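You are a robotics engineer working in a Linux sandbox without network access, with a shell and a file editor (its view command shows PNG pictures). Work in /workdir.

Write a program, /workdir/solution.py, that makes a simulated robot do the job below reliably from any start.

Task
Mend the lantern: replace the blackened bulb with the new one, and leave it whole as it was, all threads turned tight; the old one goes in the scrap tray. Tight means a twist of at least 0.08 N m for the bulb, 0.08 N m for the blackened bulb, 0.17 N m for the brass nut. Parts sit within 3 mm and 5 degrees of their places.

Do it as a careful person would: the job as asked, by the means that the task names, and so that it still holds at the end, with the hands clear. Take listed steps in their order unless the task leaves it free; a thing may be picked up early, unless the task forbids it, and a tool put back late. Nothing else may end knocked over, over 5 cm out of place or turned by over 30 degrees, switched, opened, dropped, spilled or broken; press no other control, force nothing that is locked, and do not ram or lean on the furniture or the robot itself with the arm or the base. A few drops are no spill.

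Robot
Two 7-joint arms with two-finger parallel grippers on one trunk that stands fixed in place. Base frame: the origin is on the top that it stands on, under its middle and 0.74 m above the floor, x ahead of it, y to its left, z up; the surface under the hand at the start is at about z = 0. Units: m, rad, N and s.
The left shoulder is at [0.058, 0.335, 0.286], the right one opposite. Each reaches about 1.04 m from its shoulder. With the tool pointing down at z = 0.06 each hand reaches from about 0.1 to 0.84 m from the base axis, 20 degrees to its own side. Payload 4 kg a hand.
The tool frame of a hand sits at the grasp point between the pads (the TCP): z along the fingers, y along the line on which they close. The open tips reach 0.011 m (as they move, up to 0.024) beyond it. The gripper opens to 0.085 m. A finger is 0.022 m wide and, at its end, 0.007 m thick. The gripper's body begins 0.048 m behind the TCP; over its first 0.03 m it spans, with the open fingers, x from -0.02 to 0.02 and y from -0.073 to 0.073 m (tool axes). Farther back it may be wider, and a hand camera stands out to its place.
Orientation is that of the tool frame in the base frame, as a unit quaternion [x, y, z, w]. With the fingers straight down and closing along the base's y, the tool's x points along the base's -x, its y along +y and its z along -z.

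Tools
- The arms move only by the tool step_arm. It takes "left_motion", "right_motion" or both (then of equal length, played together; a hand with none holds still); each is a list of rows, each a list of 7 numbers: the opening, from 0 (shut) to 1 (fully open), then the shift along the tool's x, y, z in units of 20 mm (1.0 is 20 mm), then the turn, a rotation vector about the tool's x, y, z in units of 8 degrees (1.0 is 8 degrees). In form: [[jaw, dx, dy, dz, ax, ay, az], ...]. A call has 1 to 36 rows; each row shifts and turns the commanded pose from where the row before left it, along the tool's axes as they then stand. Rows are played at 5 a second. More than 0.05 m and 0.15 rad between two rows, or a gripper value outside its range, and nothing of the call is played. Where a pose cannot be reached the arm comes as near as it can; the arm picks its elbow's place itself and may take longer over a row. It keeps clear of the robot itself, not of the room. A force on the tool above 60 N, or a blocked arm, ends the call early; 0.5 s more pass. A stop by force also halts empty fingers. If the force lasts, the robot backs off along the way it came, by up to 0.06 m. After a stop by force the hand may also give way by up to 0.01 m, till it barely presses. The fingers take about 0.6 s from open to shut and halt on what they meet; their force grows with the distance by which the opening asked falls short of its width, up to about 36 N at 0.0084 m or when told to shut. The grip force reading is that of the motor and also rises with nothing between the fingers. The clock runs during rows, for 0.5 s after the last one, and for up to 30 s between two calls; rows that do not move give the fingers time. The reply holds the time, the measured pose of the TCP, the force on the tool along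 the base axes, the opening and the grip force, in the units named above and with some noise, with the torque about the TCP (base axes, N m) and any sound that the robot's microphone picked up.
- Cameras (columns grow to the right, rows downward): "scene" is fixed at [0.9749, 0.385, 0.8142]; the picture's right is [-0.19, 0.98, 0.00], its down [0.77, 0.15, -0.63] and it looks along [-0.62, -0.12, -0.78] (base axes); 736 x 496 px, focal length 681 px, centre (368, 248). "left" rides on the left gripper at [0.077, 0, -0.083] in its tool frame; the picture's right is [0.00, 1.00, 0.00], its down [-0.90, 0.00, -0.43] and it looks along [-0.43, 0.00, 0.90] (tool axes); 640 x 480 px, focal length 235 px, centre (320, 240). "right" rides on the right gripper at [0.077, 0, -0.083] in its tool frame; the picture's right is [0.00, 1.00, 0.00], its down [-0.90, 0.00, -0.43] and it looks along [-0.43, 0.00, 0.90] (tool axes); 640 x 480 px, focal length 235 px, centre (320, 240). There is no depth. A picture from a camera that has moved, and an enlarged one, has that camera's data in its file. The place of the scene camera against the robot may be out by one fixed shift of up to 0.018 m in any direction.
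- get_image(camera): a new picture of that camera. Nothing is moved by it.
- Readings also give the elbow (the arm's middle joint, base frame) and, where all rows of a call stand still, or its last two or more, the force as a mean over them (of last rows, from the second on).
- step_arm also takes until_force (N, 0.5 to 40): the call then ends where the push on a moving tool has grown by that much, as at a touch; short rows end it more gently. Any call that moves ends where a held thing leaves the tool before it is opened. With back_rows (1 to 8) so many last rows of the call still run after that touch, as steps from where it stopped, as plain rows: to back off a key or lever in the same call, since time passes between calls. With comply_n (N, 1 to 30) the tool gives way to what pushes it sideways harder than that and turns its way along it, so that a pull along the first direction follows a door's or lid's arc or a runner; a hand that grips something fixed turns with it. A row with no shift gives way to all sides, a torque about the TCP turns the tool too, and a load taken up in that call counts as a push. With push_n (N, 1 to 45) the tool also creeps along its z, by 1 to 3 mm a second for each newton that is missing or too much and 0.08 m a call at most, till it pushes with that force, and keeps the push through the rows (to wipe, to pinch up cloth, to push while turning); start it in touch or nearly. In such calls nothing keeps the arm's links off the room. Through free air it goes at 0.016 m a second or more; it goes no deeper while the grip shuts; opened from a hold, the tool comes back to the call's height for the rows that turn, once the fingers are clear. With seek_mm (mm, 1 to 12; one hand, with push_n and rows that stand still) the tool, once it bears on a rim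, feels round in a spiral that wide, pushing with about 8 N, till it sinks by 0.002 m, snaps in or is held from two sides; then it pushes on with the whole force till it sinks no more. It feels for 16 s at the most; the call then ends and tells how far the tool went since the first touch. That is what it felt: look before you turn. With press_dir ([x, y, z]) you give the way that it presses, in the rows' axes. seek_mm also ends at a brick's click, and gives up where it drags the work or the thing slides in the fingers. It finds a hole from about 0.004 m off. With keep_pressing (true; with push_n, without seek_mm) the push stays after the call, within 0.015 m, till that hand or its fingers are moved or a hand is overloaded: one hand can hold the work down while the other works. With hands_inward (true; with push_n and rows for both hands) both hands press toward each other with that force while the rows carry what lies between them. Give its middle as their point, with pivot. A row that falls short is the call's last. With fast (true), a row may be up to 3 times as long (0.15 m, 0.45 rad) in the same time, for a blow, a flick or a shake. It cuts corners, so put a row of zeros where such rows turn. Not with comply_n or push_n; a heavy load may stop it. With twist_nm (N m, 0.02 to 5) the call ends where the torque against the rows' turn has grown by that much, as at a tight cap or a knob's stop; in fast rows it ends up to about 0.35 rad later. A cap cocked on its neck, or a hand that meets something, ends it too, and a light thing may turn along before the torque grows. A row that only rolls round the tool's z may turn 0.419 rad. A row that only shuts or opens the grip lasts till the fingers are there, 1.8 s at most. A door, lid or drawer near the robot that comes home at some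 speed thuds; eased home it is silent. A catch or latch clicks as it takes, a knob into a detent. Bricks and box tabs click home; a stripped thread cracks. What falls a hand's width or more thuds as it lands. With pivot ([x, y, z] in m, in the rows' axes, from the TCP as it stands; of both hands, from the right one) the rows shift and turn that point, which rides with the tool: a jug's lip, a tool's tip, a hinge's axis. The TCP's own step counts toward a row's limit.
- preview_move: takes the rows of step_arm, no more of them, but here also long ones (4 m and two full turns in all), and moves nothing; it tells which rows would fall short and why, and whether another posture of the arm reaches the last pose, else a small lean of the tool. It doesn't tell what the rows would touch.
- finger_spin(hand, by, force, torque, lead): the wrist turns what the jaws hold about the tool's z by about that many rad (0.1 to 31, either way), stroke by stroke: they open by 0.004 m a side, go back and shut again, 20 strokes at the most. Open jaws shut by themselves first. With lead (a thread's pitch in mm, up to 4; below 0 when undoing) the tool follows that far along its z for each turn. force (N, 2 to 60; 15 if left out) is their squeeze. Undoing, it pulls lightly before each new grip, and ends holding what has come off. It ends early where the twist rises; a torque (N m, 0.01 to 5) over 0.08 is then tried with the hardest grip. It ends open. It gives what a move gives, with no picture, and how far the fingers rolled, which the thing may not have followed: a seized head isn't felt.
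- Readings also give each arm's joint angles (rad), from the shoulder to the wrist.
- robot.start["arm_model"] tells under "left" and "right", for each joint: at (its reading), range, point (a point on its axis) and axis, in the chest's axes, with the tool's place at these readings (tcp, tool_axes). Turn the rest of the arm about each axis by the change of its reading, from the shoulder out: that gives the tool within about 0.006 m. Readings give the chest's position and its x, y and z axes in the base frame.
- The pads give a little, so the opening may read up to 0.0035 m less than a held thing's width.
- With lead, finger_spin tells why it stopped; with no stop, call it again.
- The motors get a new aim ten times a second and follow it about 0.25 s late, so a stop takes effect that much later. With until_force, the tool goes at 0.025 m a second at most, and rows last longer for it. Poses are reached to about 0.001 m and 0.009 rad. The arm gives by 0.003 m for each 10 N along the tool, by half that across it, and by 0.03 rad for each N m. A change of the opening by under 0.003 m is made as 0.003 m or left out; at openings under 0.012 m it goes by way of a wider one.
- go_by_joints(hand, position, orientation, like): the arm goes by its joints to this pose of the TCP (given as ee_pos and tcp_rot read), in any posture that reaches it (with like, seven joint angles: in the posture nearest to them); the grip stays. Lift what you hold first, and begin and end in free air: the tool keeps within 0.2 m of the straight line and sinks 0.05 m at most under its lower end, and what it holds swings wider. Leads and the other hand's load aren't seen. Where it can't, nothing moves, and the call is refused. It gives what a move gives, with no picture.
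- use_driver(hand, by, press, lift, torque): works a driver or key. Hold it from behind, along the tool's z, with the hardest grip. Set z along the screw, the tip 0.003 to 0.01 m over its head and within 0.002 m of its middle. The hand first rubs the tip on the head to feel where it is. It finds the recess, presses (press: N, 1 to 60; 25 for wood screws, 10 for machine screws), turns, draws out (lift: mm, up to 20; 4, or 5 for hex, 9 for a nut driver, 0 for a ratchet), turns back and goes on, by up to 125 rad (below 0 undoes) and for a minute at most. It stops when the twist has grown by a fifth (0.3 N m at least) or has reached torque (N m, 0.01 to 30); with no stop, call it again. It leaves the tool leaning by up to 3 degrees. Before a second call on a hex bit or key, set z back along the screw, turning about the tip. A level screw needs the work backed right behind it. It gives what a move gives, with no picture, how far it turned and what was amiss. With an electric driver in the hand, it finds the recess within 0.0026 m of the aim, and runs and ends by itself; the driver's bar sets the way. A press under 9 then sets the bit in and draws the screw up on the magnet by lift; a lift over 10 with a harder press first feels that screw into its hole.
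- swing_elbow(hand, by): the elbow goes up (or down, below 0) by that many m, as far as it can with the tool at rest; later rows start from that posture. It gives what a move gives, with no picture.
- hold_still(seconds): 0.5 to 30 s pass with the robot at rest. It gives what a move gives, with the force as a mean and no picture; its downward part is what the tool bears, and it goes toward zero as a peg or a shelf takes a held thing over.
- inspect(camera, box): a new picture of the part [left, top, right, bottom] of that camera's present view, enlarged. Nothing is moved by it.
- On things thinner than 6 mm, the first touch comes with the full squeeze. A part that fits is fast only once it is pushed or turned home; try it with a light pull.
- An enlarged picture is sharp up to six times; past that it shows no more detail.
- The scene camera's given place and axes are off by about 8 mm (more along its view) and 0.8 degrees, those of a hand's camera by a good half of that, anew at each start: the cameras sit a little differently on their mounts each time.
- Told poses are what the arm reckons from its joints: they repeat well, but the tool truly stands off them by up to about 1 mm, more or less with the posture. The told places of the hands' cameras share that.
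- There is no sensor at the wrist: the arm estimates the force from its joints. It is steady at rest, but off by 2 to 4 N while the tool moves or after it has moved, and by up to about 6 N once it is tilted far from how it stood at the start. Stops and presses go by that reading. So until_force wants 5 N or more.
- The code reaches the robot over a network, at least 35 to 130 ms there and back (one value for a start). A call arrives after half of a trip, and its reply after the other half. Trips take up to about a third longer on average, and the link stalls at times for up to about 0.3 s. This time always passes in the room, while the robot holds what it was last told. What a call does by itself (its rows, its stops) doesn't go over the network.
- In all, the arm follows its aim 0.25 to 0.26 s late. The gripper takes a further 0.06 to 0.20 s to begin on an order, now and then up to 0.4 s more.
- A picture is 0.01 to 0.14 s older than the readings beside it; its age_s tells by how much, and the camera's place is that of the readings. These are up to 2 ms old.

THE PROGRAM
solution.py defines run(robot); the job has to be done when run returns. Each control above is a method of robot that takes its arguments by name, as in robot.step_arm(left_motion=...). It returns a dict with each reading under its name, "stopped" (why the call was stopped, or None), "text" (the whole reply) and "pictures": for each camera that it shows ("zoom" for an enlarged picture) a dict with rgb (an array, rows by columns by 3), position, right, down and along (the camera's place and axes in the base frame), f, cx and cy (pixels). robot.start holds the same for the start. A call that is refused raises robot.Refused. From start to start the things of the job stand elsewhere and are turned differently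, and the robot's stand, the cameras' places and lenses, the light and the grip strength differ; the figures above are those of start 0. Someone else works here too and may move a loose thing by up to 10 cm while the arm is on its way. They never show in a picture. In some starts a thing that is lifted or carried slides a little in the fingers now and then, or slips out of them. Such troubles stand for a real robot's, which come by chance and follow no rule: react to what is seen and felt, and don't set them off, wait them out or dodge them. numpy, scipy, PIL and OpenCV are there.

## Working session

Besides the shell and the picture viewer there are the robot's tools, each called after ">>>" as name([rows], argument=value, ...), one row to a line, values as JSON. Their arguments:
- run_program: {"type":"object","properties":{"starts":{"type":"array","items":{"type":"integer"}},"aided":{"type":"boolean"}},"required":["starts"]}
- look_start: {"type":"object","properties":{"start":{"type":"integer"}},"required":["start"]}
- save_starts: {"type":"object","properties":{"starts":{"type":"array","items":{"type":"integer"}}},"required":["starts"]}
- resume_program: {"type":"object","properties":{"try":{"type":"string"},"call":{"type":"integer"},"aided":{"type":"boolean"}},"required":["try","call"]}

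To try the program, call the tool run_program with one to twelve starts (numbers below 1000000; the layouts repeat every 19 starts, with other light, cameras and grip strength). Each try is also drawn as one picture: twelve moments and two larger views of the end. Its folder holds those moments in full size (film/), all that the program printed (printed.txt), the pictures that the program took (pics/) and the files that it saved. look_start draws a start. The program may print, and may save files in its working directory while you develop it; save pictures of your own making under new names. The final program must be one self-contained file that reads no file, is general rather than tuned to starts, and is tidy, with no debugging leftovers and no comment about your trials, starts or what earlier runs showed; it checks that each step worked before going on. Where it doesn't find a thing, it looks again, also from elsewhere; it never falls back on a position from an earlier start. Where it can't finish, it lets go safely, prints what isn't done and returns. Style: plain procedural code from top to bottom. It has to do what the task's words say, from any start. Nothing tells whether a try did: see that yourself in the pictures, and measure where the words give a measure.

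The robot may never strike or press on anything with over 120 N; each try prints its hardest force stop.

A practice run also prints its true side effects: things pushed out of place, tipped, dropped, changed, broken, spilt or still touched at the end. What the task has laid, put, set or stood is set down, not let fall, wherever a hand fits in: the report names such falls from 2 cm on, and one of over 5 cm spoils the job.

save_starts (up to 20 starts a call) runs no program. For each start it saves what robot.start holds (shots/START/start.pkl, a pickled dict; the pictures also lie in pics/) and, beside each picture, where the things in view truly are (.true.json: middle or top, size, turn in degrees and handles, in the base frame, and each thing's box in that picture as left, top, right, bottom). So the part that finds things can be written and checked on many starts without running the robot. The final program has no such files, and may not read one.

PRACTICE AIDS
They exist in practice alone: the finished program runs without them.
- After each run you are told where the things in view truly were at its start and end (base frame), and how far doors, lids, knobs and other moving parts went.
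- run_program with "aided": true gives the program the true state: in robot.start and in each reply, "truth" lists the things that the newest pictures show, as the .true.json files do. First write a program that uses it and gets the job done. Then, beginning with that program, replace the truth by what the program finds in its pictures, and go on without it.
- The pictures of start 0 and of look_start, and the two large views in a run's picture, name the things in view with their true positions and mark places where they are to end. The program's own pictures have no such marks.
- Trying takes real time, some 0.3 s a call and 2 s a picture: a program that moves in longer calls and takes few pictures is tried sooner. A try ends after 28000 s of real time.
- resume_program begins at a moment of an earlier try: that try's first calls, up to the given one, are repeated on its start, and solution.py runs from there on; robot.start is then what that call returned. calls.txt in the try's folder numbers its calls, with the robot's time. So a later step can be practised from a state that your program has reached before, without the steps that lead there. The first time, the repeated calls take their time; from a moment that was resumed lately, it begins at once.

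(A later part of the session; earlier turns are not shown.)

```bash
cd /workdir && ls && wc -l src/*.py solution.py && cat src/00_sizes.py src/10_motion.py
```

```text
dev
log.txt
old
pics
runs
shots
solution.py
src
start0
    63 src/00_sizes.py
   297 src/10_motion.py
   127 src/20_pictures.py
   181 src/30_finders.py
   274 src/50_common.py
   266 src/60_nuts.py
   360 src/70_parts.py
    38 src/90_run.py
  1681 solution.py
  3287 total
"""Mend the lantern: nuts, cage and globe off, bulb exchanged, everything back and tight."""
import cv2
import numpy as np
from scipy import ndimage
from scipy.optimize import least_squares
from scipy.spatial.transform import Rotation

UP = np.array([0.0, 0.0, 1.0])
FULL_OPENING = 0.085
ROW_SHIFT, ROW_TURN = 0.02, np.radians(8)
UPPER_ARM, FOREARM, WRIST_TO_TOOL = 0.421, 0.314, 0.31
MAP_CELL, MAP_REACH, CLEARANCE = 0.004, 1.4, 0.035

# Sizes of the parts, and their heights over the table in the whole lantern.
DISH_RADIUS, DISH_TOP, DISH_FLOOR = 0.121, 0.068, 0.056
STUD_RADIUS, STUD_TOP = 0.066, 0.0665
NUT_RADIUS, NUT_TOP, NUT_THREAD, NUT_PITCH = 0.01237, 0.075, 0.0062, 0.001
TAB_THICKNESS, TAB_HOLE = 0.003, 0.0035
GLOBE_RADIUS, GLOBE_SHOULDER = 0.029, 0.076
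BULB_RADIUS, BULB_LENGTH, BULB_GLASS, BULB_PITCH = 0.0165, 0.079, 0.053, 0.0036
GLASS_ALONG, GLASS_RADII = [-0.0265, -0.0183, 0.013, 0.0165, 0.0195, 0.0265], [0.0125, 0.0165, 0.0165, 0.0153, 0.013, 0.0045]
BULB_SEATED, BULB_LOOSE, SOCKET_TOP = 0.058, 0.070, 0.086
TRAY_TOP, TRAY_FLOOR, BLOCK_TOP = 0.03, 0.004, 0.026
LEAFLET_LENGTH, LEAFLET_DEPTH, LEAFLET_TOP = 0.42, 0.2, 0.27

# The middle of the lantern as (radius, top) steps, by its topmost part; and a part on the table as (radius, top).
STAGES = {"socket": [(0.021, SOCKET_TOP)], "bulb": [(0.025, BULB_LOOSE + BULB_LENGTH)], "globe": [(GLOBE_RADIUS, 0.15)],
          "cage": [(0.045, 0.15), (0.03, 0.165), (0.013, 0.184)]}
ON_TABLE = {"bulb": (0.05, 2 * BULB_RADIUS), "globe": (0.045, 0.094), "cage": (0.08, 0.128)}

# How nuts and bulbs are held: the tool's lean, its distance from the part, and the jaws' openings.
NUT_LEAN, NUT_DEPTH, NUT_SWEEP = np.radians(15), 0.019, np.radians([10, 17, 42])
NUT_CLEAR, NUT_ROLL, NUT_GRIP, NUT_SQUEEZE = 0.032, 0.028, 0.018, 0.014
BULB_HOLD, BULB_CLEAR, BULB_GRIP, TRAY_LEAN = 0.071, 0.046, 0.026, np.radians(48)

# The two covers: the height and the width at which each is gripped, how far that lies beyond the tool's point,
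# the openings that clear and hold it, half the size of its foot, and what it covers.
COVERS = {"cage": dict(height=0.1195, width=0.0215, depth=0.0175, clear=0.05, shut=0.012, foot=(0.045, 0.078), under="globe"),
          "globe": dict(height=0.064, width=0.058, depth=0.008, clear=0.08, shut=0.052, foot=(0.027, 0.027), under="bulb")}

# The leans that take the hand nearer to its shoulder or farther from it than it gets upright.
LEANS = np.radians([0, 18, -18])
HAND_CAMERA = np.array([0.077, 0.0, -0.083])

state = {}


class Trouble(Exception):
    """A step did not work."""


class NoWay(Trouble):
    """The hand gets to none of the poses that would do."""


class Slipped(Trouble):
    """The fingers do not hold what they should."""


class Misfit(Slipped):
    """What the fingers hold does not go into its place."""


# ---------------------------------------------------------------- geometry

def unit(angle):
    return np.array([np.cos(angle), np.sin(angle), 0.0])


def heading_of(vector):
    return np.arctan2(vector[1], vector[0])


def wrap(angle):
    return (angle + np.pi) % (2 * np.pi) - np.pi


def at_height(point, z):
    return np.array([point[0], point[1], z])


def gap(a, b):
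    return np.hypot(a[..., 0] - b[..., 0], a[..., 1] - b[..., 1])


def turned(vector):
    return Rotation.from_rotvec(vector).as_matrix()


def turn_of(matrix):
    return Rotation.from_matrix(matrix).as_rotvec()


def attitude(heading, lean=0.0):
    """Fingers down, the camera away from heading, the wrist leaning toward it."""
    return turned(heading * UP) @ np.diag([-1.0, 1.0, -1.0]) @ turned([0.0, lean, 0.0])


def heading_and_swing(axes):
    pivot = np.cross(-UP, axes[:, 2])
    sine = np.linalg.norm(pivot)
    swing = pivot / max(sine, 1e-9) * np.arctan2(sine, -axes[2, 2])
    return heading_of((turned(-swing) @ axes)[:, 1]) - np.pi / 2, swing


def circle(middle, radius, count=24):
    return np.array([middle + radius * unit(2 * np.pi * i / count) for i in range(count)])


def lattice(low, high):
    sides = [np.linspace(a, b, 2 + int((b - a) / 0.012)) for a, b in zip(low, high)]
    return np.stack(np.meshgrid(*sides), -1).reshape(-1, 3)


def disc(radius, cell, size=None):
    steps = np.arange(-round((size or radius) / cell), round((size or radius) / cell) + 1) * cell
    return (np.hypot(*np.meshgrid(steps, steps)) <= radius).astype(np.float32)


# ---------------------------------------------------------------- moving

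def command(control, **arguments):
    reply = getattr(state["robot"], control)(**arguments)
    state["now"].update(reply)
    return reply


def reading(hand, name):
    return np.array(state["now"][f"{hand}_{name}"])


def pose(hand):
    return reading(hand, "ee_pos"), Rotation.from_quat(reading(hand, "tcp_rot")).as_matrix()


def lean_of(hand):
    return np.arcsin(pose(hand)[1][2, 0])


def shoulder(hand):
    points = state["robot"].start["arm_model"][hand]["point"]
    return at_height(points[0], points[1][2]) + state["now"]["chest position"]


def rows_along(start, path, longest, widest=0.147):
    """Rows through (place, axes, opening) points, in whole steps of 0.1 mm and 1 mrad."""
    place, axes = start
    rows = []
    for goal, goal_axes, opening in path:
        count = max(np.linalg.norm(goal - place) / longest, np.linalg.norm(turn_of(axes.T @ goal_axes)) / widest)
        for left in range(max(1, int(np.ceil(count))), 0, -1):
            shift = np.round(axes.T @ (goal - place) / left, 4)
            turn = np.round(turn_of(axes.T @ goal_axes) / left, 3)
            place, axes = place + axes @ shift, axes @ turned(turn)
            rows.append([float(x) for x in (opening / FULL_OPENING, *shift / ROW_SHIFT, *turn / ROW_TURN)])
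    return rows


def follow(hand, path, start=None, longest=0.04, **options):
    """Play a path; true if it ended at the touch or twist that was asked for."""
    rows = rows_along(start or pose(hand), path, longest)
    state["opening"][hand] = path[-1][2]
    for first in range(0, len(rows), 36):
        reply = command("step_arm", **{f"{hand}_motion": rows[first:first + 36]}, **options)
        why = reply["stopped"] or ""
        if "left the tool" in why:
            raise Slipped(f"the {hand} hand lost what it held")
        if "out of reach" in reply["text"]:
            raise Trouble(f"the {hand} hand fell short of its path")
        if "asked" in why:
            return True
        if why:
            raise Trouble(why)
    return False


def move(hand, place, axes=None, opening=None, **options):
    axes = pose(hand)[1] if axes is None else axes
    return follow(hand, [(place, axes, state["opening"][hand] if opening is None else opening)], **options)


def rise(hand, by, **options):
    return move(hand, pose(hand)[0] + by * UP, **options)


def set_opening(hand, opening):
    move(hand, *pose(hand), opening)
    return float(reading(hand, "gripper_width"))


def in_reach(hand, poses):
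    rows = rows_along(pose(hand), [(*each, state["opening"][hand]) for each in poses], longest=9, widest=9)
    return "every row is in reach" in state["robot"].preview_move(**{f"{hand}_motion": rows})["text"]


def elbow_and_wrist(hand, place, axes):
    """Where these joints lie for a pose of the tool, with the elbow up."""
    wrist = place - WRIST_TO_TOOL * axes[:, 2]
    span = np.linalg.norm(wrist - shoulder(hand))
    out = (wrist - shoulder(hand)) / span
    up = (UP - out[2] * out) / np.sqrt(1 - out[2] ** 2)
    cosine = min(1.0, (UPPER_ARM ** 2 + span ** 2 - FOREARM ** 2) / (2 * UPPER_ARM * span))
    return shoulder(hand) + UPPER_ARM * (cosine * out + np.sqrt(1 - cosine ** 2) * up), wrist


def arm_spans(hand, place, axes):
    """Whether the wrist of this pose lies at a workable distance from the shoulder."""
    return 0.238 < np.linalg.norm(elbow_and_wrist(hand, place, axes)[1] - shoulder(hand)) < 0.728


def strain(hand, place, axes):
    """Over 1 where this pose needs the arm folded or stretched far, or the wrist nearly straight, bent or twisted far."""
    elbow, wrist = elbow_and_wrist(hand, place, axes)
    span, aside = np.linalg.norm(wrist - shoulder(hand)), unit(heading_of(wrist - shoulder(hand)) + np.pi / 2)
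    forearm = (wrist - elbow) / np.linalg.norm(wrist - elbow)
    hinge = np.cross(forearm, axes[:, 2]) / np.linalg.norm(np.cross(forearm, axes[:, 2]))
    bend, roll, twist = np.arccos(np.clip([forearm @ axes[:, 2], hinge @ aside, -hinge @ axes[:, 1]], -1, 1))
    return max(span / 0.69, 0.26 / span, abs(bend - 1.1) / 0.85, roll / 1.8, twist / 1.8)


def easy_headings(hand, place, count):
    """Headings all round, those that twist the wrist least at this place first."""
    turns = sorted((wrap(2 * np.pi * i / count) for i in range(count)), key=abs)
    return [heading_of(shoulder(hand) - place) + turn for turn in turns]


def upright_poses(hand, place):
    return [(place, attitude(heading)) for heading in easy_headings(hand, place, 4)]


def within_reach(hand, place):
    """The nearest place at the same height that the hand reaches with its fingers down."""
    away, up = at_height(place - shoulder(hand), 0.0), place[2] + WRIST_TO_TOOL - shoulder(hand)[2]
    distance = np.linalg.norm(away)
    return place + away * (np.clip(distance, 0.19, np.sqrt(0.71 ** 2 - up ** 2)) / distance - 1)


def straighten(hand):
    """Bring the arm back into its plain posture, high over the table."""
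    place, axes = pose(hand)
    way_up = [(place + 0.06 * UP, axes), (within_reach(hand, at_height(place, 0.36)), axes)]
    if place[2] < 0.3:
        if not in_reach(hand, way_up):
            return
        follow(hand, [(*each, state["opening"][hand]) for each in way_up])
    bearing, sense = heading_of(state.get("lantern", place) - shoulder(hand)), 1 if hand == "right" else -1
    for distance in (0.42, 0.55, 0.3):
        for turn in (0.0, 1.5, -1.5):
            try:
                command("go_by_joints", hand=hand, like=[sense * bearing, 0.3, 0.0, 1.6, 0.0, 1.2, sense * turn],
                        position=list(at_height(shoulder(hand) + distance * unit(bearing), 0.36)),
                        orientation=list(Rotation.from_matrix(attitude(bearing + np.pi + turn)).as_quat()))
                return
            except state["robot"].Refused:
                continue


def keep_elbow_up(hand):
    if reading(hand, "elbow")[2] < elbow_and_wrist(hand, *pose(hand))[0][2] - 0.03:
        command("swing_elbow", hand=hand, by=0.3)


def mind_posture(hand):
    """Keep the elbow up, and the shoulder and the wrist from staying turned over."""
    keep_elbow_up(hand)
    joints = reading(hand, "joint angles")
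    if abs(joints[2]) > 1.5 or abs(joints[4]) > 2.2 or joints[5] < 0:
        straighten(hand)


# ---------------------------------------------------------------- keeping clear

def tip_reach(opening):
    return np.sqrt(0.0572 ** 2 - (opening / 2 - 0.0057) ** 2) - 0.0335


def hand_points(opening):
    """Points that fill the fingers, their links, the camera and the wrist, in the tool's frame."""
    tip, pad = tip_reach(opening), opening / 2
    half = np.vstack([lattice(*box) for box in (
        ((-0.011, pad, tip - 0.01), (0.011, pad + 0.008, tip)),
        ((-0.011, pad, tip - 0.044), (0.011, pad + 0.013, tip - 0.01)),
        ((-0.0135, 0, -0.04), (0.0135, pad + 0.031, tip - 0.044)),
        ((-0.0195, 0, -0.09), (0.0195, 0.06 + 0.155 * opening, -0.04)),
        ((-0.053, 0, -0.122), (0.098, 0.015, -0.084)),
        ((-0.0375, 0, -0.14), (0.0375, 0.0375, -0.103)),
        ((-0.05, 0, -0.36), (0.075, 0.05, -0.138)))])
    return np.vstack([half, half * [1, -1, 1]])


def map_cells(points):
    return np.round((np.asarray(points)[:, :2] + MAP_REACH) / MAP_CELL).astype(np.int32)


def height_map(margin, without=()):
    """How high things stand over each cell of the table, each widened by the margin."""
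    heights = np.zeros((round(2 * MAP_REACH / MAP_CELL),) * 2, np.float32)
    slabs = [slab for name, thing in state["things"].items() if name not in without for slab in thing]
    for outline, top in sorted(slabs, key=lambda slab: slab[1]):
        cv2.fillConvexPoly(heights, cv2.convexHull(map_cells(outline)), float(top))
    return cv2.dilate(heights, disc(margin, MAP_CELL).astype(np.uint8))


def headroom(heights, hand, points, place, axes):
    """How far these points of the hand stay over everything, and the forearm too, wherever the elbow swings."""
    elbow, wrist = elbow_and_wrist(hand, place, axes)
    out = (wrist - shoulder(hand)) / np.linalg.norm(wrist - shoulder(hand))
    forearms = np.vstack([np.linspace(wrist, wrist + turned(swing * out) @ (elbow - wrist), 12) for swing in (-0.8, 0.0, 0.8)])
    spots = np.vstack([place + points @ axes.T, *(forearms[:, None] + circle(-0.055 * UP, 0.06, 6))])
    columns, rows = map_cells(spots).T
    return (spots[:, 2] - heights[rows, columns]).min()


def crossings(hand, start, goal):
    """Ways from one pose to another, in an arc about the shoulder: the wrist unwinding first, then round the other way."""
    (first, swing), (last, goal_swing) = heading_and_swing(start[1]), heading_and_swing(goal[1])
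    (bearing, goal_bearing), ranges = zip(*((heading_of(p - shoulder(hand)), gap(p, shoulder(hand))) for p, _ in (start, goal)))
    sweep = wrap(goal_bearing - bearing)
    roll = reading(hand, "joint angles")[6] * (1 if hand == "right" else -1)
    best = wrap(last - goal_bearing - np.pi) - roll - wrap(first - bearing - np.pi - roll) + sweep
    for spin in (best, best - np.copysign(2 * np.pi, best)):
        count = max(gap(start[0], goal[0]) / 0.035, abs(spin) / 0.28, np.linalg.norm(goal_swing - swing) / 0.14)
        yield [(at_height(shoulder(hand) + np.interp(s, (0, 1), ranges) * unit(bearing + s * sweep), np.interp(s, (0, 1), (start[0][2], goal[0][2]))),
                turned(swing + s * (goal_swing - swing)) @ attitude(first + s * spin))
               for s in np.linspace(0, 1, 2 + min(int(count), 28))]


def try_travel(hand, place, axes, then=()):
    """Go up, over everything and down to a pose, if that and the poses after it are in reach."""
    heights = height_map(0.012)
    points = np.vstack([hand_points(state["opening"][hand]), *state["load"][hand]])
    for way in crossings(hand, pose(hand), (place, axes)):
        least = ndimage.maximum_filter1d([p[2] + CLEARANCE - headroom(heights, hand, points, p, a) for p, a in way], 3)
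        least = np.minimum(np.maximum.accumulate(least), np.maximum.accumulate(least[::-1])[::-1])
        way = [(at_height(p, max(p[2], z)), a) for (p, a), z in zip(way, least)]
        if least.max() < 0.5 and in_reach(hand, [*way, (place, axes), *then]):
            if way[0][0][2] > pose(hand)[0][2] + 0.002:
                move(hand, *way[0])
            follow(hand, [(*each, state["opening"][hand]) for each in way[1:]])
            if way[-1][0][2] > place[2] + 0.002:
                move(hand, place, axes)
            return True
    return False


def travel_to_any(hand, poses, above=0.0):
    """Travel to a height above the first of these poses that can be reached, and return that pose."""
    poses = sorted((each for each in poses if arm_spans(hand, *each)), key=lambda each: max(1.0, strain(hand, *each)))
    for ready in (mind_posture, straighten) if poses else ():
        ready(hand)
        for place, axes in poses[:40]:
            if try_travel(hand, place + above * UP, axes, [(place, axes)]):
                return place, axes
    raise NoWay(f"the {hand} hand finds no clear way")


def travel(hand, place, axes, above=0.0):
    travel_to_any(hand, [(place, axes)], above)
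```

```bash
cd /workdir && cat src/50_common.py src/60_nuts.py
```

```text
# ---------------------------------------------------------------- holding and placing

def grip(hand, opening, width, load):
    """Shut on a thing of this width; load is the room it takes up, in the tool's frame."""
    if not -0.004 < set_opening(hand, opening) - width < 0.007:
        raise Slipped(f"the {hand} hand missed its grip")
    state["load"][hand] = [load]


def let_go(hand, opening):
    state["load"][hand] = []
    set_opening(hand, opening)


def close_in(hand, place, axes):
    """Bring the open fingers down round a thing."""
    move(hand, at_height(place, pose(hand)[0][2]), axes)
    if move(hand, place, axes, until_force=8) and pose(hand)[0][2] > place[2] + 0.003:
        rise(hand, 0.03)
        raise Slipped(f"the {hand} hand came down on something")


def feel_down(hand, depth):
    """Sink gently till something is touched; the tool's height there."""
    if not rise(hand, -depth, longest=0.002, until_force=6):
        raise Misfit(f"the {hand} hand felt nothing under it")
    return pose(hand)[0][2]


def lower_into(hand, place, axes, rim, spacing, slid=0.008):
    """Lower the held thing, which may have slid down this far, into its seat; while it lands on the rim, try round about.

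    The search goes widest along the pads, for that is the way in which a thing swings between them.
    """
    def land(offset):
        over = min(landings, default=place[2] + slid) + rim + 0.003
        rise(hand, over - pose(hand)[0][2], longest=0.005)
        for _ in range(3):
            if gap(pose(hand)[0], place + offset) > 0.0003:
                move(hand, at_height(place + offset, over), axes)
        return feel_down(hand, over - place[2] + 0.012)

    if move(hand, place + (slid + rim + 0.003) * UP, axes, until_force=8):
        raise Misfit("a part catches on the way to its seat")
    across = unit(heading_of(axes[:, 1]))
    steps = sorted(((a + b % 2 / 2, 0.87 * b) for a in range(-5, 5) for b in range(-2, 3)), key=lambda s: np.hypot(s[0], 2 * s[1]))
    offsets = [spacing * (a * np.cross(across, UP) + b * across) for a, b in steps[:13]]
    landings = []
    for offset in offsets:
        landings.append(land(offset))
        if min(landings) < place[2] + 0.45 * rim or np.ptp(landings) > 0.6 * rim:
            if landings[-1] < min(landings) + 0.3 * rim or land(offsets[np.argmin(landings)]) < min(landings) + 0.3 * rim:
                return
    raise Misfit("a part does not go into its seat")


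def with_retries(step, *arguments):
    """Do a step, and begin it anew each time that a grip fails."""
    for _ in range(8):
        try:
            return step(*arguments)
        except Slipped as slip:
            print(f"Trying again: {slip}.")
            command("hold_still", seconds=1.0)
    raise Trouble("a grip fails again and again")


def roomy(hand, poses, opening, without=(), margins=(0.02, 0.01, 0.004, 0.0)):
    """Those poses at which the hand touches nothing, the ones with most room first."""
    poses, points, found = list(poses), hand_points(opening), []
    for margin in margins:
        heights = height_map(margin, without)
        clear = [headroom(heights, hand, points, *each) > 0.002 for each in poses]
        found += [each for each, ok in zip(poses, clear) if ok]
        poses = [each for each, ok in zip(poses, clear) if not ok]
    return found


def look_from_above(hand, middle, z, reach=None):
    """Look with the camera as nearly straight over middle as the arm gets, and the tool at the height z."""
    attitudes = [attitude(heading, lean) for lean in LEANS[:2] for heading in easy_headings(hand, middle, 12)]
    poses = [(at_height(middle - axes @ HAND_CAMERA, z), axes) for axes in attitudes]
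    try:
        travel_to_any(hand, roomy(hand, poses, state["opening"][hand], margins=[0.012]))
    except NoWay:
        travel_to_any(hand, roomy(hand, upright_poses(hand, within_reach(hand, at_height(middle, z))), state["opening"][hand]))
    return look(hand, None if reach is None else middle, reach)


def places_to_try(hand, spot, guesses_in):
    """Where a thing was last, and then wherever something like it shows in wider looks."""
    yield spot
    ahead = unit(heading_of(spot - shoulder(hand)))
    for out, z, reach in ((0.05, 0.28, 0.14), (-0.04, 0.24, 0.14), (0.09, 0.34, 0.3)):
        yield from guesses_in(look_from_above(hand, spot + out * ahead, z, reach + 0.07), spot, reach)


def find(hand, name, spot, guesses_in, sight):
    """Where a loose thing is, as sighted from close over it."""
    for guess in places_to_try(hand, spot, guesses_in):
        try:
            for _ in range(3):
                before, guess = guess, sight(hand, guess)
                if gap(guess, before) < 0.008:
                    return guess
        except (NoWay, Slipped):
            continue
    raise Trouble(f"{name} is not to be seen")


def near_robot(points):
    """Which points lie by an arm's stand or under the hand that waits."""
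    stands = np.minimum(gap(points, shoulder("left")), gap(points, shoulder("right")))
    return (stands < 0.06) | (gap(points, waiting_place(state["helper"])) < 0.1)


def parking_spots(hand, radius):
    """Places with this much bare table round them and out of the way of the work, the best first."""
    grid, bare = state["table"]
    columns, rows = map_cells(grid.reshape(-1, 3)).T
    free = bare & ~near_robot(grid) & (height_map(0.008)[rows, columns] == 0).reshape(bare.shape)
    room, away = ndimage.distance_transform_edt(free) * MAP_CELL - radius, gap(grid, shoulder(hand))
    score = 1 + 5 * np.minimum(room, 0.035) + np.minimum(gap(grid, state["lantern"]), 0.28) - 0.5 * away
    for spot in state["spots"].values():
        score += np.minimum(gap(grid, spot), 0.2)
    return peaks(score * (room > 0) * (away > 0.3) * (away < 0.67), grid, 0, 0.04, 8)


def waiting_place(hand):
    """High up and drawn in, on the side where the hand began."""
    bearing = heading_of(state["robot"].start[f"{hand}_ee_pos"] - shoulder(hand))
    return at_height(shoulder(hand) + 0.32 * unit(bearing), 0.38)


def withdraw(hand):
    travel_to_any(hand, upright_poses(hand, waiting_place(hand)))


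def step_aside(hand):
    """Stretch the arm out low along the table, so that the other hand can work close by its shoulder."""
    turn = np.radians(-20 if hand == "right" else 20)
    bearings = [state["outward"] + each for each in (turn, 2 * turn, 0.0)]
    travel_to_any(hand, [(at_height(shoulder(hand) + 0.62 * unit(each), 0.22), attitude(each + np.pi)) for each in bearings])


def take_turn(hand):
    """Make this hand the one that works at the lantern."""
    if state["working"] != hand:
        (withdraw if hand == state["main"] else step_aside)(state["working"])
        state["working"] = hand


def lantern_stands(stage):
    state["stage"] = stage
    state["things"]["lantern"] = [(circle(state["lantern"], radius), top) for radius, top in STAGES[stage]]


def over_lantern(hand):
    return gap(pose(hand)[0], state["lantern"]) < 0.06


# ---------------------------------------------------------------- getting to know the table

def find_lantern():
    """Choose the hand that does most of the work and bring it over the lantern."""
    for hand in ("left", "right"):
        try_travel(hand, within_reach(hand, at_height(pose(hand)[0], 0.36)), pose(hand)[1])
    for _ in range(2):
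        scene = mounted(command("get_image", camera="scene")["pictures"]["scene"], np.zeros(6))
        for guess in dishes_in(scene, np.array([0.3, 0.0, 0.0]), 0.8):
            hand, other = sorted(("left", "right"), key=lambda each: gap(shoulder(each), guess))
            state.update(main=hand, working=hand, helper=other)
            withdraw(other)
            for turn in np.radians([150, 90, 210, 270]):
                axes = attitude(heading_of(guess - shoulder(hand)) + turn)
                if not try_travel(hand, within_reach(hand, at_height(guess, 0.35)), axes):
                    continue
                guess = (dishes_in(look(hand), guess, 0.35) or [guess])[0]
                middle = at_height(guess, NUT_TOP)
                tops = [top for top, _ in nuts_in(look(hand, middle, 0.12), middle, 0.1)]
                if len(tops) == 2 and abs(gap(*tops) - 2 * STUD_RADIUS) < 0.012:
                    return note_lantern(tops)
    raise Trouble("the lantern is not to be seen")


def note_lantern(tops):
    state["tops"] = sorted(tops, key=np.linalg.norm)
    state["lantern"] = at_height(np.mean(tops, axis=0), 0.0)
    state["outward"] = heading_of(state["tops"][1] - state["tops"][0])
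    state["things"]["dish"] = [(circle(state["lantern"], DISH_RADIUS + 0.001), DISH_TOP),
                               (circle(state["lantern"], 0.088), NUT_TOP)]
    lantern_stands("cage")


def calibrate(hand):
    """Sight both nuts from several sides and heights to learn how the hand's camera sits."""
    middle, sightings = at_height(state["lantern"], NUT_TOP), []
    for z, turn in ((0.34, 90), (0.24, 90), (0.24, 180), (0.24, 270), (0.34, 270), (0.28, 225), (0.28, 135), (0.3, 45)):
        if len(sightings) < 9 and try_travel(hand, within_reach(hand, at_height(middle, z)), attitude(state["outward"] + np.radians(turn))):
            view = look(hand, middle, 0.1)
            for index, top in enumerate(state["tops"]):
                sightings += [(view, index, project(view, seen)) for seen, _ in nuts_in(view, top, 0.025)[:1]]
    if len(sightings) >= 6:
        state["mount"][hand], tops, misfit = solve_mount(sightings, state["tops"])
        if misfit < 0.0006:
            return tops
    raise Trouble(f"the {hand} camera does not see the nuts well enough")


def survey():
    """Map the bare table and what stands on it, looking from more places until tray and new bulb are found."""
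    hand, lantern, outward = state["main"], state["lantern"], state["outward"]
    views = []
    for out, aside, turn in ((0, 0, 270), (0, 0, 90), (0.33, 0, 90), (0.33, 0, 270), (0.2, -0.15, 180), (0.45, 0.1, 180)):
        place = within_reach(hand, at_height(lantern + out * unit(outward) + aside * unit(outward + np.pi / 2), 0.35))
        if try_travel(hand, place, attitude(outward + np.radians(turn))):
            views.append(look(hand))
        if len(views) >= 3 and note_table(views):
            return
    raise Trouble("the tray or the new bulb is not to be seen")


def note_table(views):
    """Note what these pictures show of the table; true if the tray and the new bulb are among it."""
    lantern = state["lantern"]
    grid = level_grid(lantern, 0.7, 0.0, MAP_CELL)
    bare = np.any([bare_table_in(view, grid) for view in views], axis=0)
    labels, _ = ndimage.label(~bare)
    state["table"] = grid, bare | (np.bincount(labels.ravel())[labels] * MAP_CELL ** 2 < 0.0004)
    state["things"]["leaflet"] = leaflet_in(views, lantern)
    state["things"]["wood"] = [(patch, BLOCK_TOP) for view in views for patch in wooden_things_in(view, lantern, 0.55)]
    trays = [tray for tray in (tray_in(view, lantern, 0.6) for view in views) if tray is not None]
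    whites = [spot for view in views[::-1] for spot in bulbs_in(view, lantern, 0.55)]
    if trays and whites:
        note_tray(trays[-1])
        note_spot("bulb", whites[0])
    return bool(trays and whites)


def note_tray(corners):
    state["tray"] = corners
    state["things"]["tray"] = [(corners[[i - 1, i]], TRAY_TOP) for i in range(4)]


def note_spot(name, spot):
    radius, top = ON_TABLE[name]
    state["spots"][name] = at_height(spot, 0.0)
    state["things"][name] = [(circle(spot, radius), top)]


def forget_spot(name):
    state["spots"].pop(name, None)
    state["things"].pop(name, None)


def on_open_table(spot):
    """Whether there is table about this spot, and neither the leaflet nor the robot on it."""
    grid, bare = state["table"]
    column, row = map_cells([spot])[0]
    covered = height_map(0.01, ["dish", "wood", "tray", *state["spots"]])[row, column] > 0
    return bare[gap(grid, spot) < 0.07].mean() > 0.1 and not covered and not near_robot(spot)


def bulbs_in(view, middle, reach):
    return filter(on_open_table, white_things_in(view, middle, reach))


def prepare():
    find_lantern()
    note_lantern(calibrate(state["main"]))
    survey()
    state["nuts"] = [plan_nut(top) for top in state["tops"]]


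# ---------------------------------------------------------------- the nuts

def stance(top, heading):
    """The leaning pose whose fingertips hold the nut with this top, beside the cage."""
    axes = attitude(heading, NUT_LEAN)
    return top - 0.005 * UP - NUT_DEPTH * axes[:, 2], axes


def plan_nut(top):
    """The hand that turns a nut, the headings it sweeps between, and where the nut waits on the dish."""
    outward = heading_of(top - state["lantern"])
    for hand in (state["main"], state["helper"]):
        bearing = heading_of(top - shoulder(hand))
        for side in sorted((1, -1), key=lambda each: np.cos(outward + each * NUT_SWEEP[1:].mean() - bearing)):
            nearest, near, far = outward + side * NUT_SWEEP
            if all(arm_spans(hand, *stance(top, heading)) for heading in (near, far)):
                waiting = at_height(state["lantern"] + 0.074 * unit(outward + side * np.radians(38)), NUT_TOP - TAB_THICKNESS)
                return dict(hand=hand, stud=top, nearest=nearest, near=near, far=far, waiting=waiting, radius=NUT_RADIUS, height=0.0)
    raise Trouble("a nut is out of reach")


def see_nut(nut, guess, reach=0.01):
    """The nut's top as the hand sees it near a guess; its size in the picture gives its distance."""
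    for _ in range(2):
        view = look(nut["hand"], guess, reach + 0.018)
        for top, radius in nuts_in(view, guess, reach):
            return view["place"] + (top - view["place"]) * nut["radius"] / radius, top, radius
    raise Slipped("a nut is not where it should be")


def on_stud(nut):
    return nut["stud"] + nut["height"] * UP


def measure_nut(nut):
    """How far the nut stands over its tight place."""
    keep_elbow_up(nut["hand"])
    move(nut["hand"], *stance(on_stud(nut), nut["far"]), NUT_CLEAR)
    top = see_nut(nut, on_stud(nut))[0]
    if gap(top, nut["stud"]) > 0.003:
        raise Slipped("a nut is off its stud")
    nut["height"] = float(np.clip(top[2] - NUT_TOP, 0, NUT_THREAD))
    return top[2] - NUT_TOP


def stroke_nut(nut, way, count):
    """Turn the nut by gripping, sweeping and going back open; way is 1 to undo it and -1 to do it up."""
    hand, headings = nut["hand"], np.linspace(*sorted((nut["near"], nut["far"]))[::way], 4)
    sweep = [stance(on_stud(nut), heading) for heading in headings]
    stroke = [(*each, NUT_GRIP) for each in sweep] + [(*each, NUT_CLEAR) for each in sweep[::-1]]
    for first in range(0, count, 4):
        move(hand, *sweep[0], NUT_CLEAR)
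        follow(hand, stroke * min(4, count - first), start=sweep[0])


def roll_nut(nut, way, count):
    """Spin the loose nut by drawing one pad along it and the other one back, a sixth of a turn at most each time."""
    hand, heading = nut["hand"], (2 * nut["near"] + nut["far"]) / 3
    place, axes = stance(on_stud(nut), heading)
    out, aside = unit(heading), 0.0034 * way * unit(heading + np.pi / 2)
    corners = [(0.009, -1), (0.003, -1), (-0.003, -1), (-0.003, 1), (0.003, 1), (0.009, 1)]
    loop, home = [(place + a * out + b * aside, axes, NUT_ROLL) for a, b in corners], place + 0.009 * out
    move(hand, place, axes, NUT_CLEAR)
    for first in range(0, count, 5):
        move(hand, home, axes, NUT_ROLL)
        follow(hand, loop * min(5, count - first) + [(home, axes, NUT_ROLL)], start=(home, axes))
    move(hand, place, axes, NUT_CLEAR)


def grip_nut(nut):
    place, axes = pose(nut["hand"])
    nut["held"] = axes.T @ (nut["lying"] - place)
    grip(nut["hand"], NUT_GRIP, 2 * NUT_RADIUS, lattice((-0.013, -0.013, 0.012), (0.013, 0.013, 0.032)))


def held_top(nut):
    place, axes = pose(nut["hand"])
    return place + axes @ nut["held"]


def lifts_off(nut):
    """Pull lightly at the held nut; if it is still on its thread, let it go."""
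    hand = nut["hand"]
    start = pose(hand)[0]
    if not rise(hand, 0.005, longest=0.0013, until_force=8) and pose(hand)[0][2] > start[2] + 0.003:
        return True
    let_go(hand, NUT_CLEAR)
    del nut["lying"]
    return False


def reach_round_nut(nut):
    """Bring the open fingers down round the nut on its stud."""
    hand = nut["hand"]
    let_go(hand, NUT_CLEAR)
    travel(hand, *stance(on_stud(nut), nut["far"]), above=0.03)
    close_in(hand, *stance(see_nut(nut, on_stud(nut))[1], nut["far"]))


def undo_nut(nut):
    """Turn the nut off its thread; it ends in the fingers just over its stud, or lies loose there."""
    hand = nut["hand"]
    if not state["mount"][hand].any():
        nut["stud"] = min(calibrate(hand), key=lambda top: gap(top, nut["stud"]))
    reach_round_nut(nut)
    if nut["height"] == 0:
        _, nut["stud"], nut["radius"] = see_nut(nut, nut["stud"])
    stroke_nut(nut, 1, 4)
    measure_nut(nut)
    for _ in range(4):
        if nut["height"] < NUT_THREAD - 0.002:
            roll_nut(nut, 1, int(5.5 * (NUT_THREAD - 0.001 - nut["height"]) / NUT_PITCH))
            measure_nut(nut)
    for _ in range(12):
        stroke_nut(nut, 1, int(np.clip(16 * (NUT_THREAD - nut["height"]) / NUT_PITCH + 2, 4, 32)))
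        nut["lying"] = on_stud(nut)
        measure_nut(nut)
        nut["lying"] = on_stud(nut)
        move(hand, *stance(on_stud(nut), nut["far"]))
        grip_nut(nut)
        if lifts_off(nut):
            return
    raise Trouble("a nut does not come off")


def stance_at(nut, top):
    """The deepest grip on the nut anywhere on the dish, with the hand beside what stands in its middle and over the stud."""
    hand, outward = nut["hand"], heading_of(top - state["lantern"])
    side = np.copysign(1, wrap((nut["near"] + nut["far"]) / 2 - outward))
    heights, points, grips = height_map(0.0, ["dish"]), hand_points(NUT_CLEAR), []
    for heading in outward + side * np.radians([21, -21, 0, 32, -32, 42, -42, 63, -63, 90, -90]):
        for shift in (0.0, 0.0035, 0.007):
            place, axes = stance(top + shift * unit(heading), heading)
            x, y, z = axes.T @ (at_height(nut["stud"], STUD_TOP) - place)
            lift = max(0.0, tip_reach(NUT_CLEAR) + 0.001 - z) if abs(x) < 0.015 and 0.012 < abs(y) < 0.029 else 0.0
            if arm_spans(hand, place, axes) and headroom(heights, hand, points, place + lift * UP, axes) >= 0:
                grips.append((lift + 0.3 * shift, (place + lift * UP, axes)))
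    if not grips:
        raise NoWay("a nut lies out of reach")
    return min(grips, key=lambda each: each[0])[1]


def fetch_nut(nut):
    """Find the loose nut and take hold of it."""
    def guesses_in(view, middle, reach):
        return [top for top, _ in nuts_in(view, middle, reach) if gap(top, other.get("lying", other["stud"])) > NUT_RADIUS]

    def sight(_, guess):
        travel(hand, *stance_at(nut, guess), above=0.025)
        return see_nut(nut, guess, 0.02)[0]

    hand, other = nut["hand"], next(each for each in state["nuts"] if each is not nut)
    let_go(hand, NUT_CLEAR)
    nut["lying"] = find(hand, "a nut", nut["lying"], guesses_in, sight)
    if nut["lying"][2] < nut["waiting"][2] - 0.0025:
        raise Trouble("a nut has fallen over")
    close_in(hand, *stance_at(nut, nut["lying"]))
    grip_nut(nut)
    if gap(nut["lying"], nut["stud"]) < 0.003 and not lifts_off(nut):
        raise Slipped("a nut is on its thread")


def carry_nut(nut, goal, heading):
    """Take the held nut to just above a place for its top, no higher than the stud makes it necessary."""
    hand = nut["hand"]
    first, way = heading_and_swing(pose(hand)[1])[0], []
    for top, turn in zip(np.linspace(held_top(nut), goal, 6), np.linspace(0, wrap(heading - first), 6)):
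        least = NUT_TOP + np.interp(gap(top, nut["stud"]), (0.012, 0.04), (NUT_THREAD + 0.006, 0.002))
        axes = attitude(first + turn, NUT_LEAN)
        way.append((at_height(top, max(least, top[2] + 0.002)) - axes @ nut["held"], axes, NUT_GRIP))
    try:
        if gap(held_top(nut), goal) < 0.06:
            follow(hand, way, longest=0.005)
        else:
            travel(hand, *way[-1][:2])
    finally:
        nut["lying"] = at_height(held_top(nut), NUT_TOP)


def park_nut(nut):
    """Lay the held nut on the dish."""
    hand = nut["hand"]
    carry_nut(nut, nut["waiting"], heading_and_swing(stance_at(nut, nut["waiting"])[1])[0])
    feel_down(hand, 0.015)
    let_go(hand, NUT_CLEAR)
    rise(hand, 0.03)
    nut["lying"] = see_nut(nut, nut["waiting"])[0]


def clear_dish():
    """See that both nuts still lie out of the way, and lay back one that has been moved."""
    middle = at_height(state["lantern"], NUT_TOP - TAB_THICKNESS)
    take_turn(state["main"])
    tops = [top for top, _ in nuts_in(look_from_above(state["main"], middle, 0.24, DISH_RADIUS), middle, DISH_RADIUS)]
    strays = [top for top in tops if all(gap(top, nut["waiting"]) > 0.008 for nut in state["nuts"])]
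    for nut in state["nuts"]:
        if strays and all(gap(top, nut["waiting"]) > 0.008 for top in tops):
            nut["lying"] = min(strays, key=lambda top: gap(top, nut["lying"]))
            take_turn(nut["hand"])
            fetch_nut(nut)
            park_nut(nut)
    take_turn(state["main"])


def start_nut(nut):
    """Fetch the nut from the dish and set it on its stud."""
    hand = nut["hand"]
    fetch_nut(nut)
    nut["height"] = NUT_THREAD
    carry_nut(nut, on_stud(nut), nut["far"])
    place = pose(hand)[0] + on_stud(nut) - see_nut(nut, held_top(nut))[0]
    try:
        lower_into(hand, place, attitude(nut["far"], NUT_LEAN), 0.003, 0.0009, slid=0.0)
    except Misfit:
        park_nut(nut)
        raise
    let_go(hand, NUT_CLEAR)
    for _ in range(4):
        stroke_nut(nut, -1, 12)
        if measure_nut(nut) < NUT_THREAD - 0.001:
            del nut["lying"]
            return
    raise Slipped("a nut does not take its thread")


def tighten_nut(nut):
    """Stroke on until the twist keeps coming. Only a nut's flats take much of it, so each sweep is wide and is finished."""
    hand, ends = nut["hand"], sorted((nut["nearest"], nut["far"]), reverse=True)
    sweep = [(*stance(on_stud(nut), heading), NUT_SQUEEZE) for heading in np.linspace(*ends, 9)]
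    felt = []
    for _ in range(40):
        move(hand, *sweep[0][:2], NUT_CLEAR)
        felt.append(follow(hand, sweep, start=sweep[0][:2], twist_nm=0.24))
        if felt[-1]:
            follow(hand, sweep[-1:], start=stance(on_stud(nut), heading_and_swing(pose(hand)[1])[0]))
        set_opening(hand, NUT_CLEAR)
        if sum(felt[-7:]) == 6:
            return
    raise Trouble("a nut does not get tight")


def do_up_nut(nut):
    for _ in range(5):
        roll_nut(nut, -1, int(7 * nut["height"] / NUT_PITCH) + 2)
        if measure_nut(nut) < 0.0005:
            break
    tighten_nut(nut)
    if measure_nut(nut) > 0.001:
        raise Trouble("a nut jams above its seat")
    rise(nut["hand"], 0.04)


def take_off_nut(index):
    nut = state["nuts"][index]
    take_turn(nut["hand"])
    (fetch_nut if "lying" in nut else undo_nut)(nut)
    park_nut(nut)


def put_back_nut(index):
    nut = state["nuts"][index]
    take_turn(nut["hand"])
    (start_nut if "lying" in nut else reach_round_nut)(nut)
    do_up_nut(nut)
```

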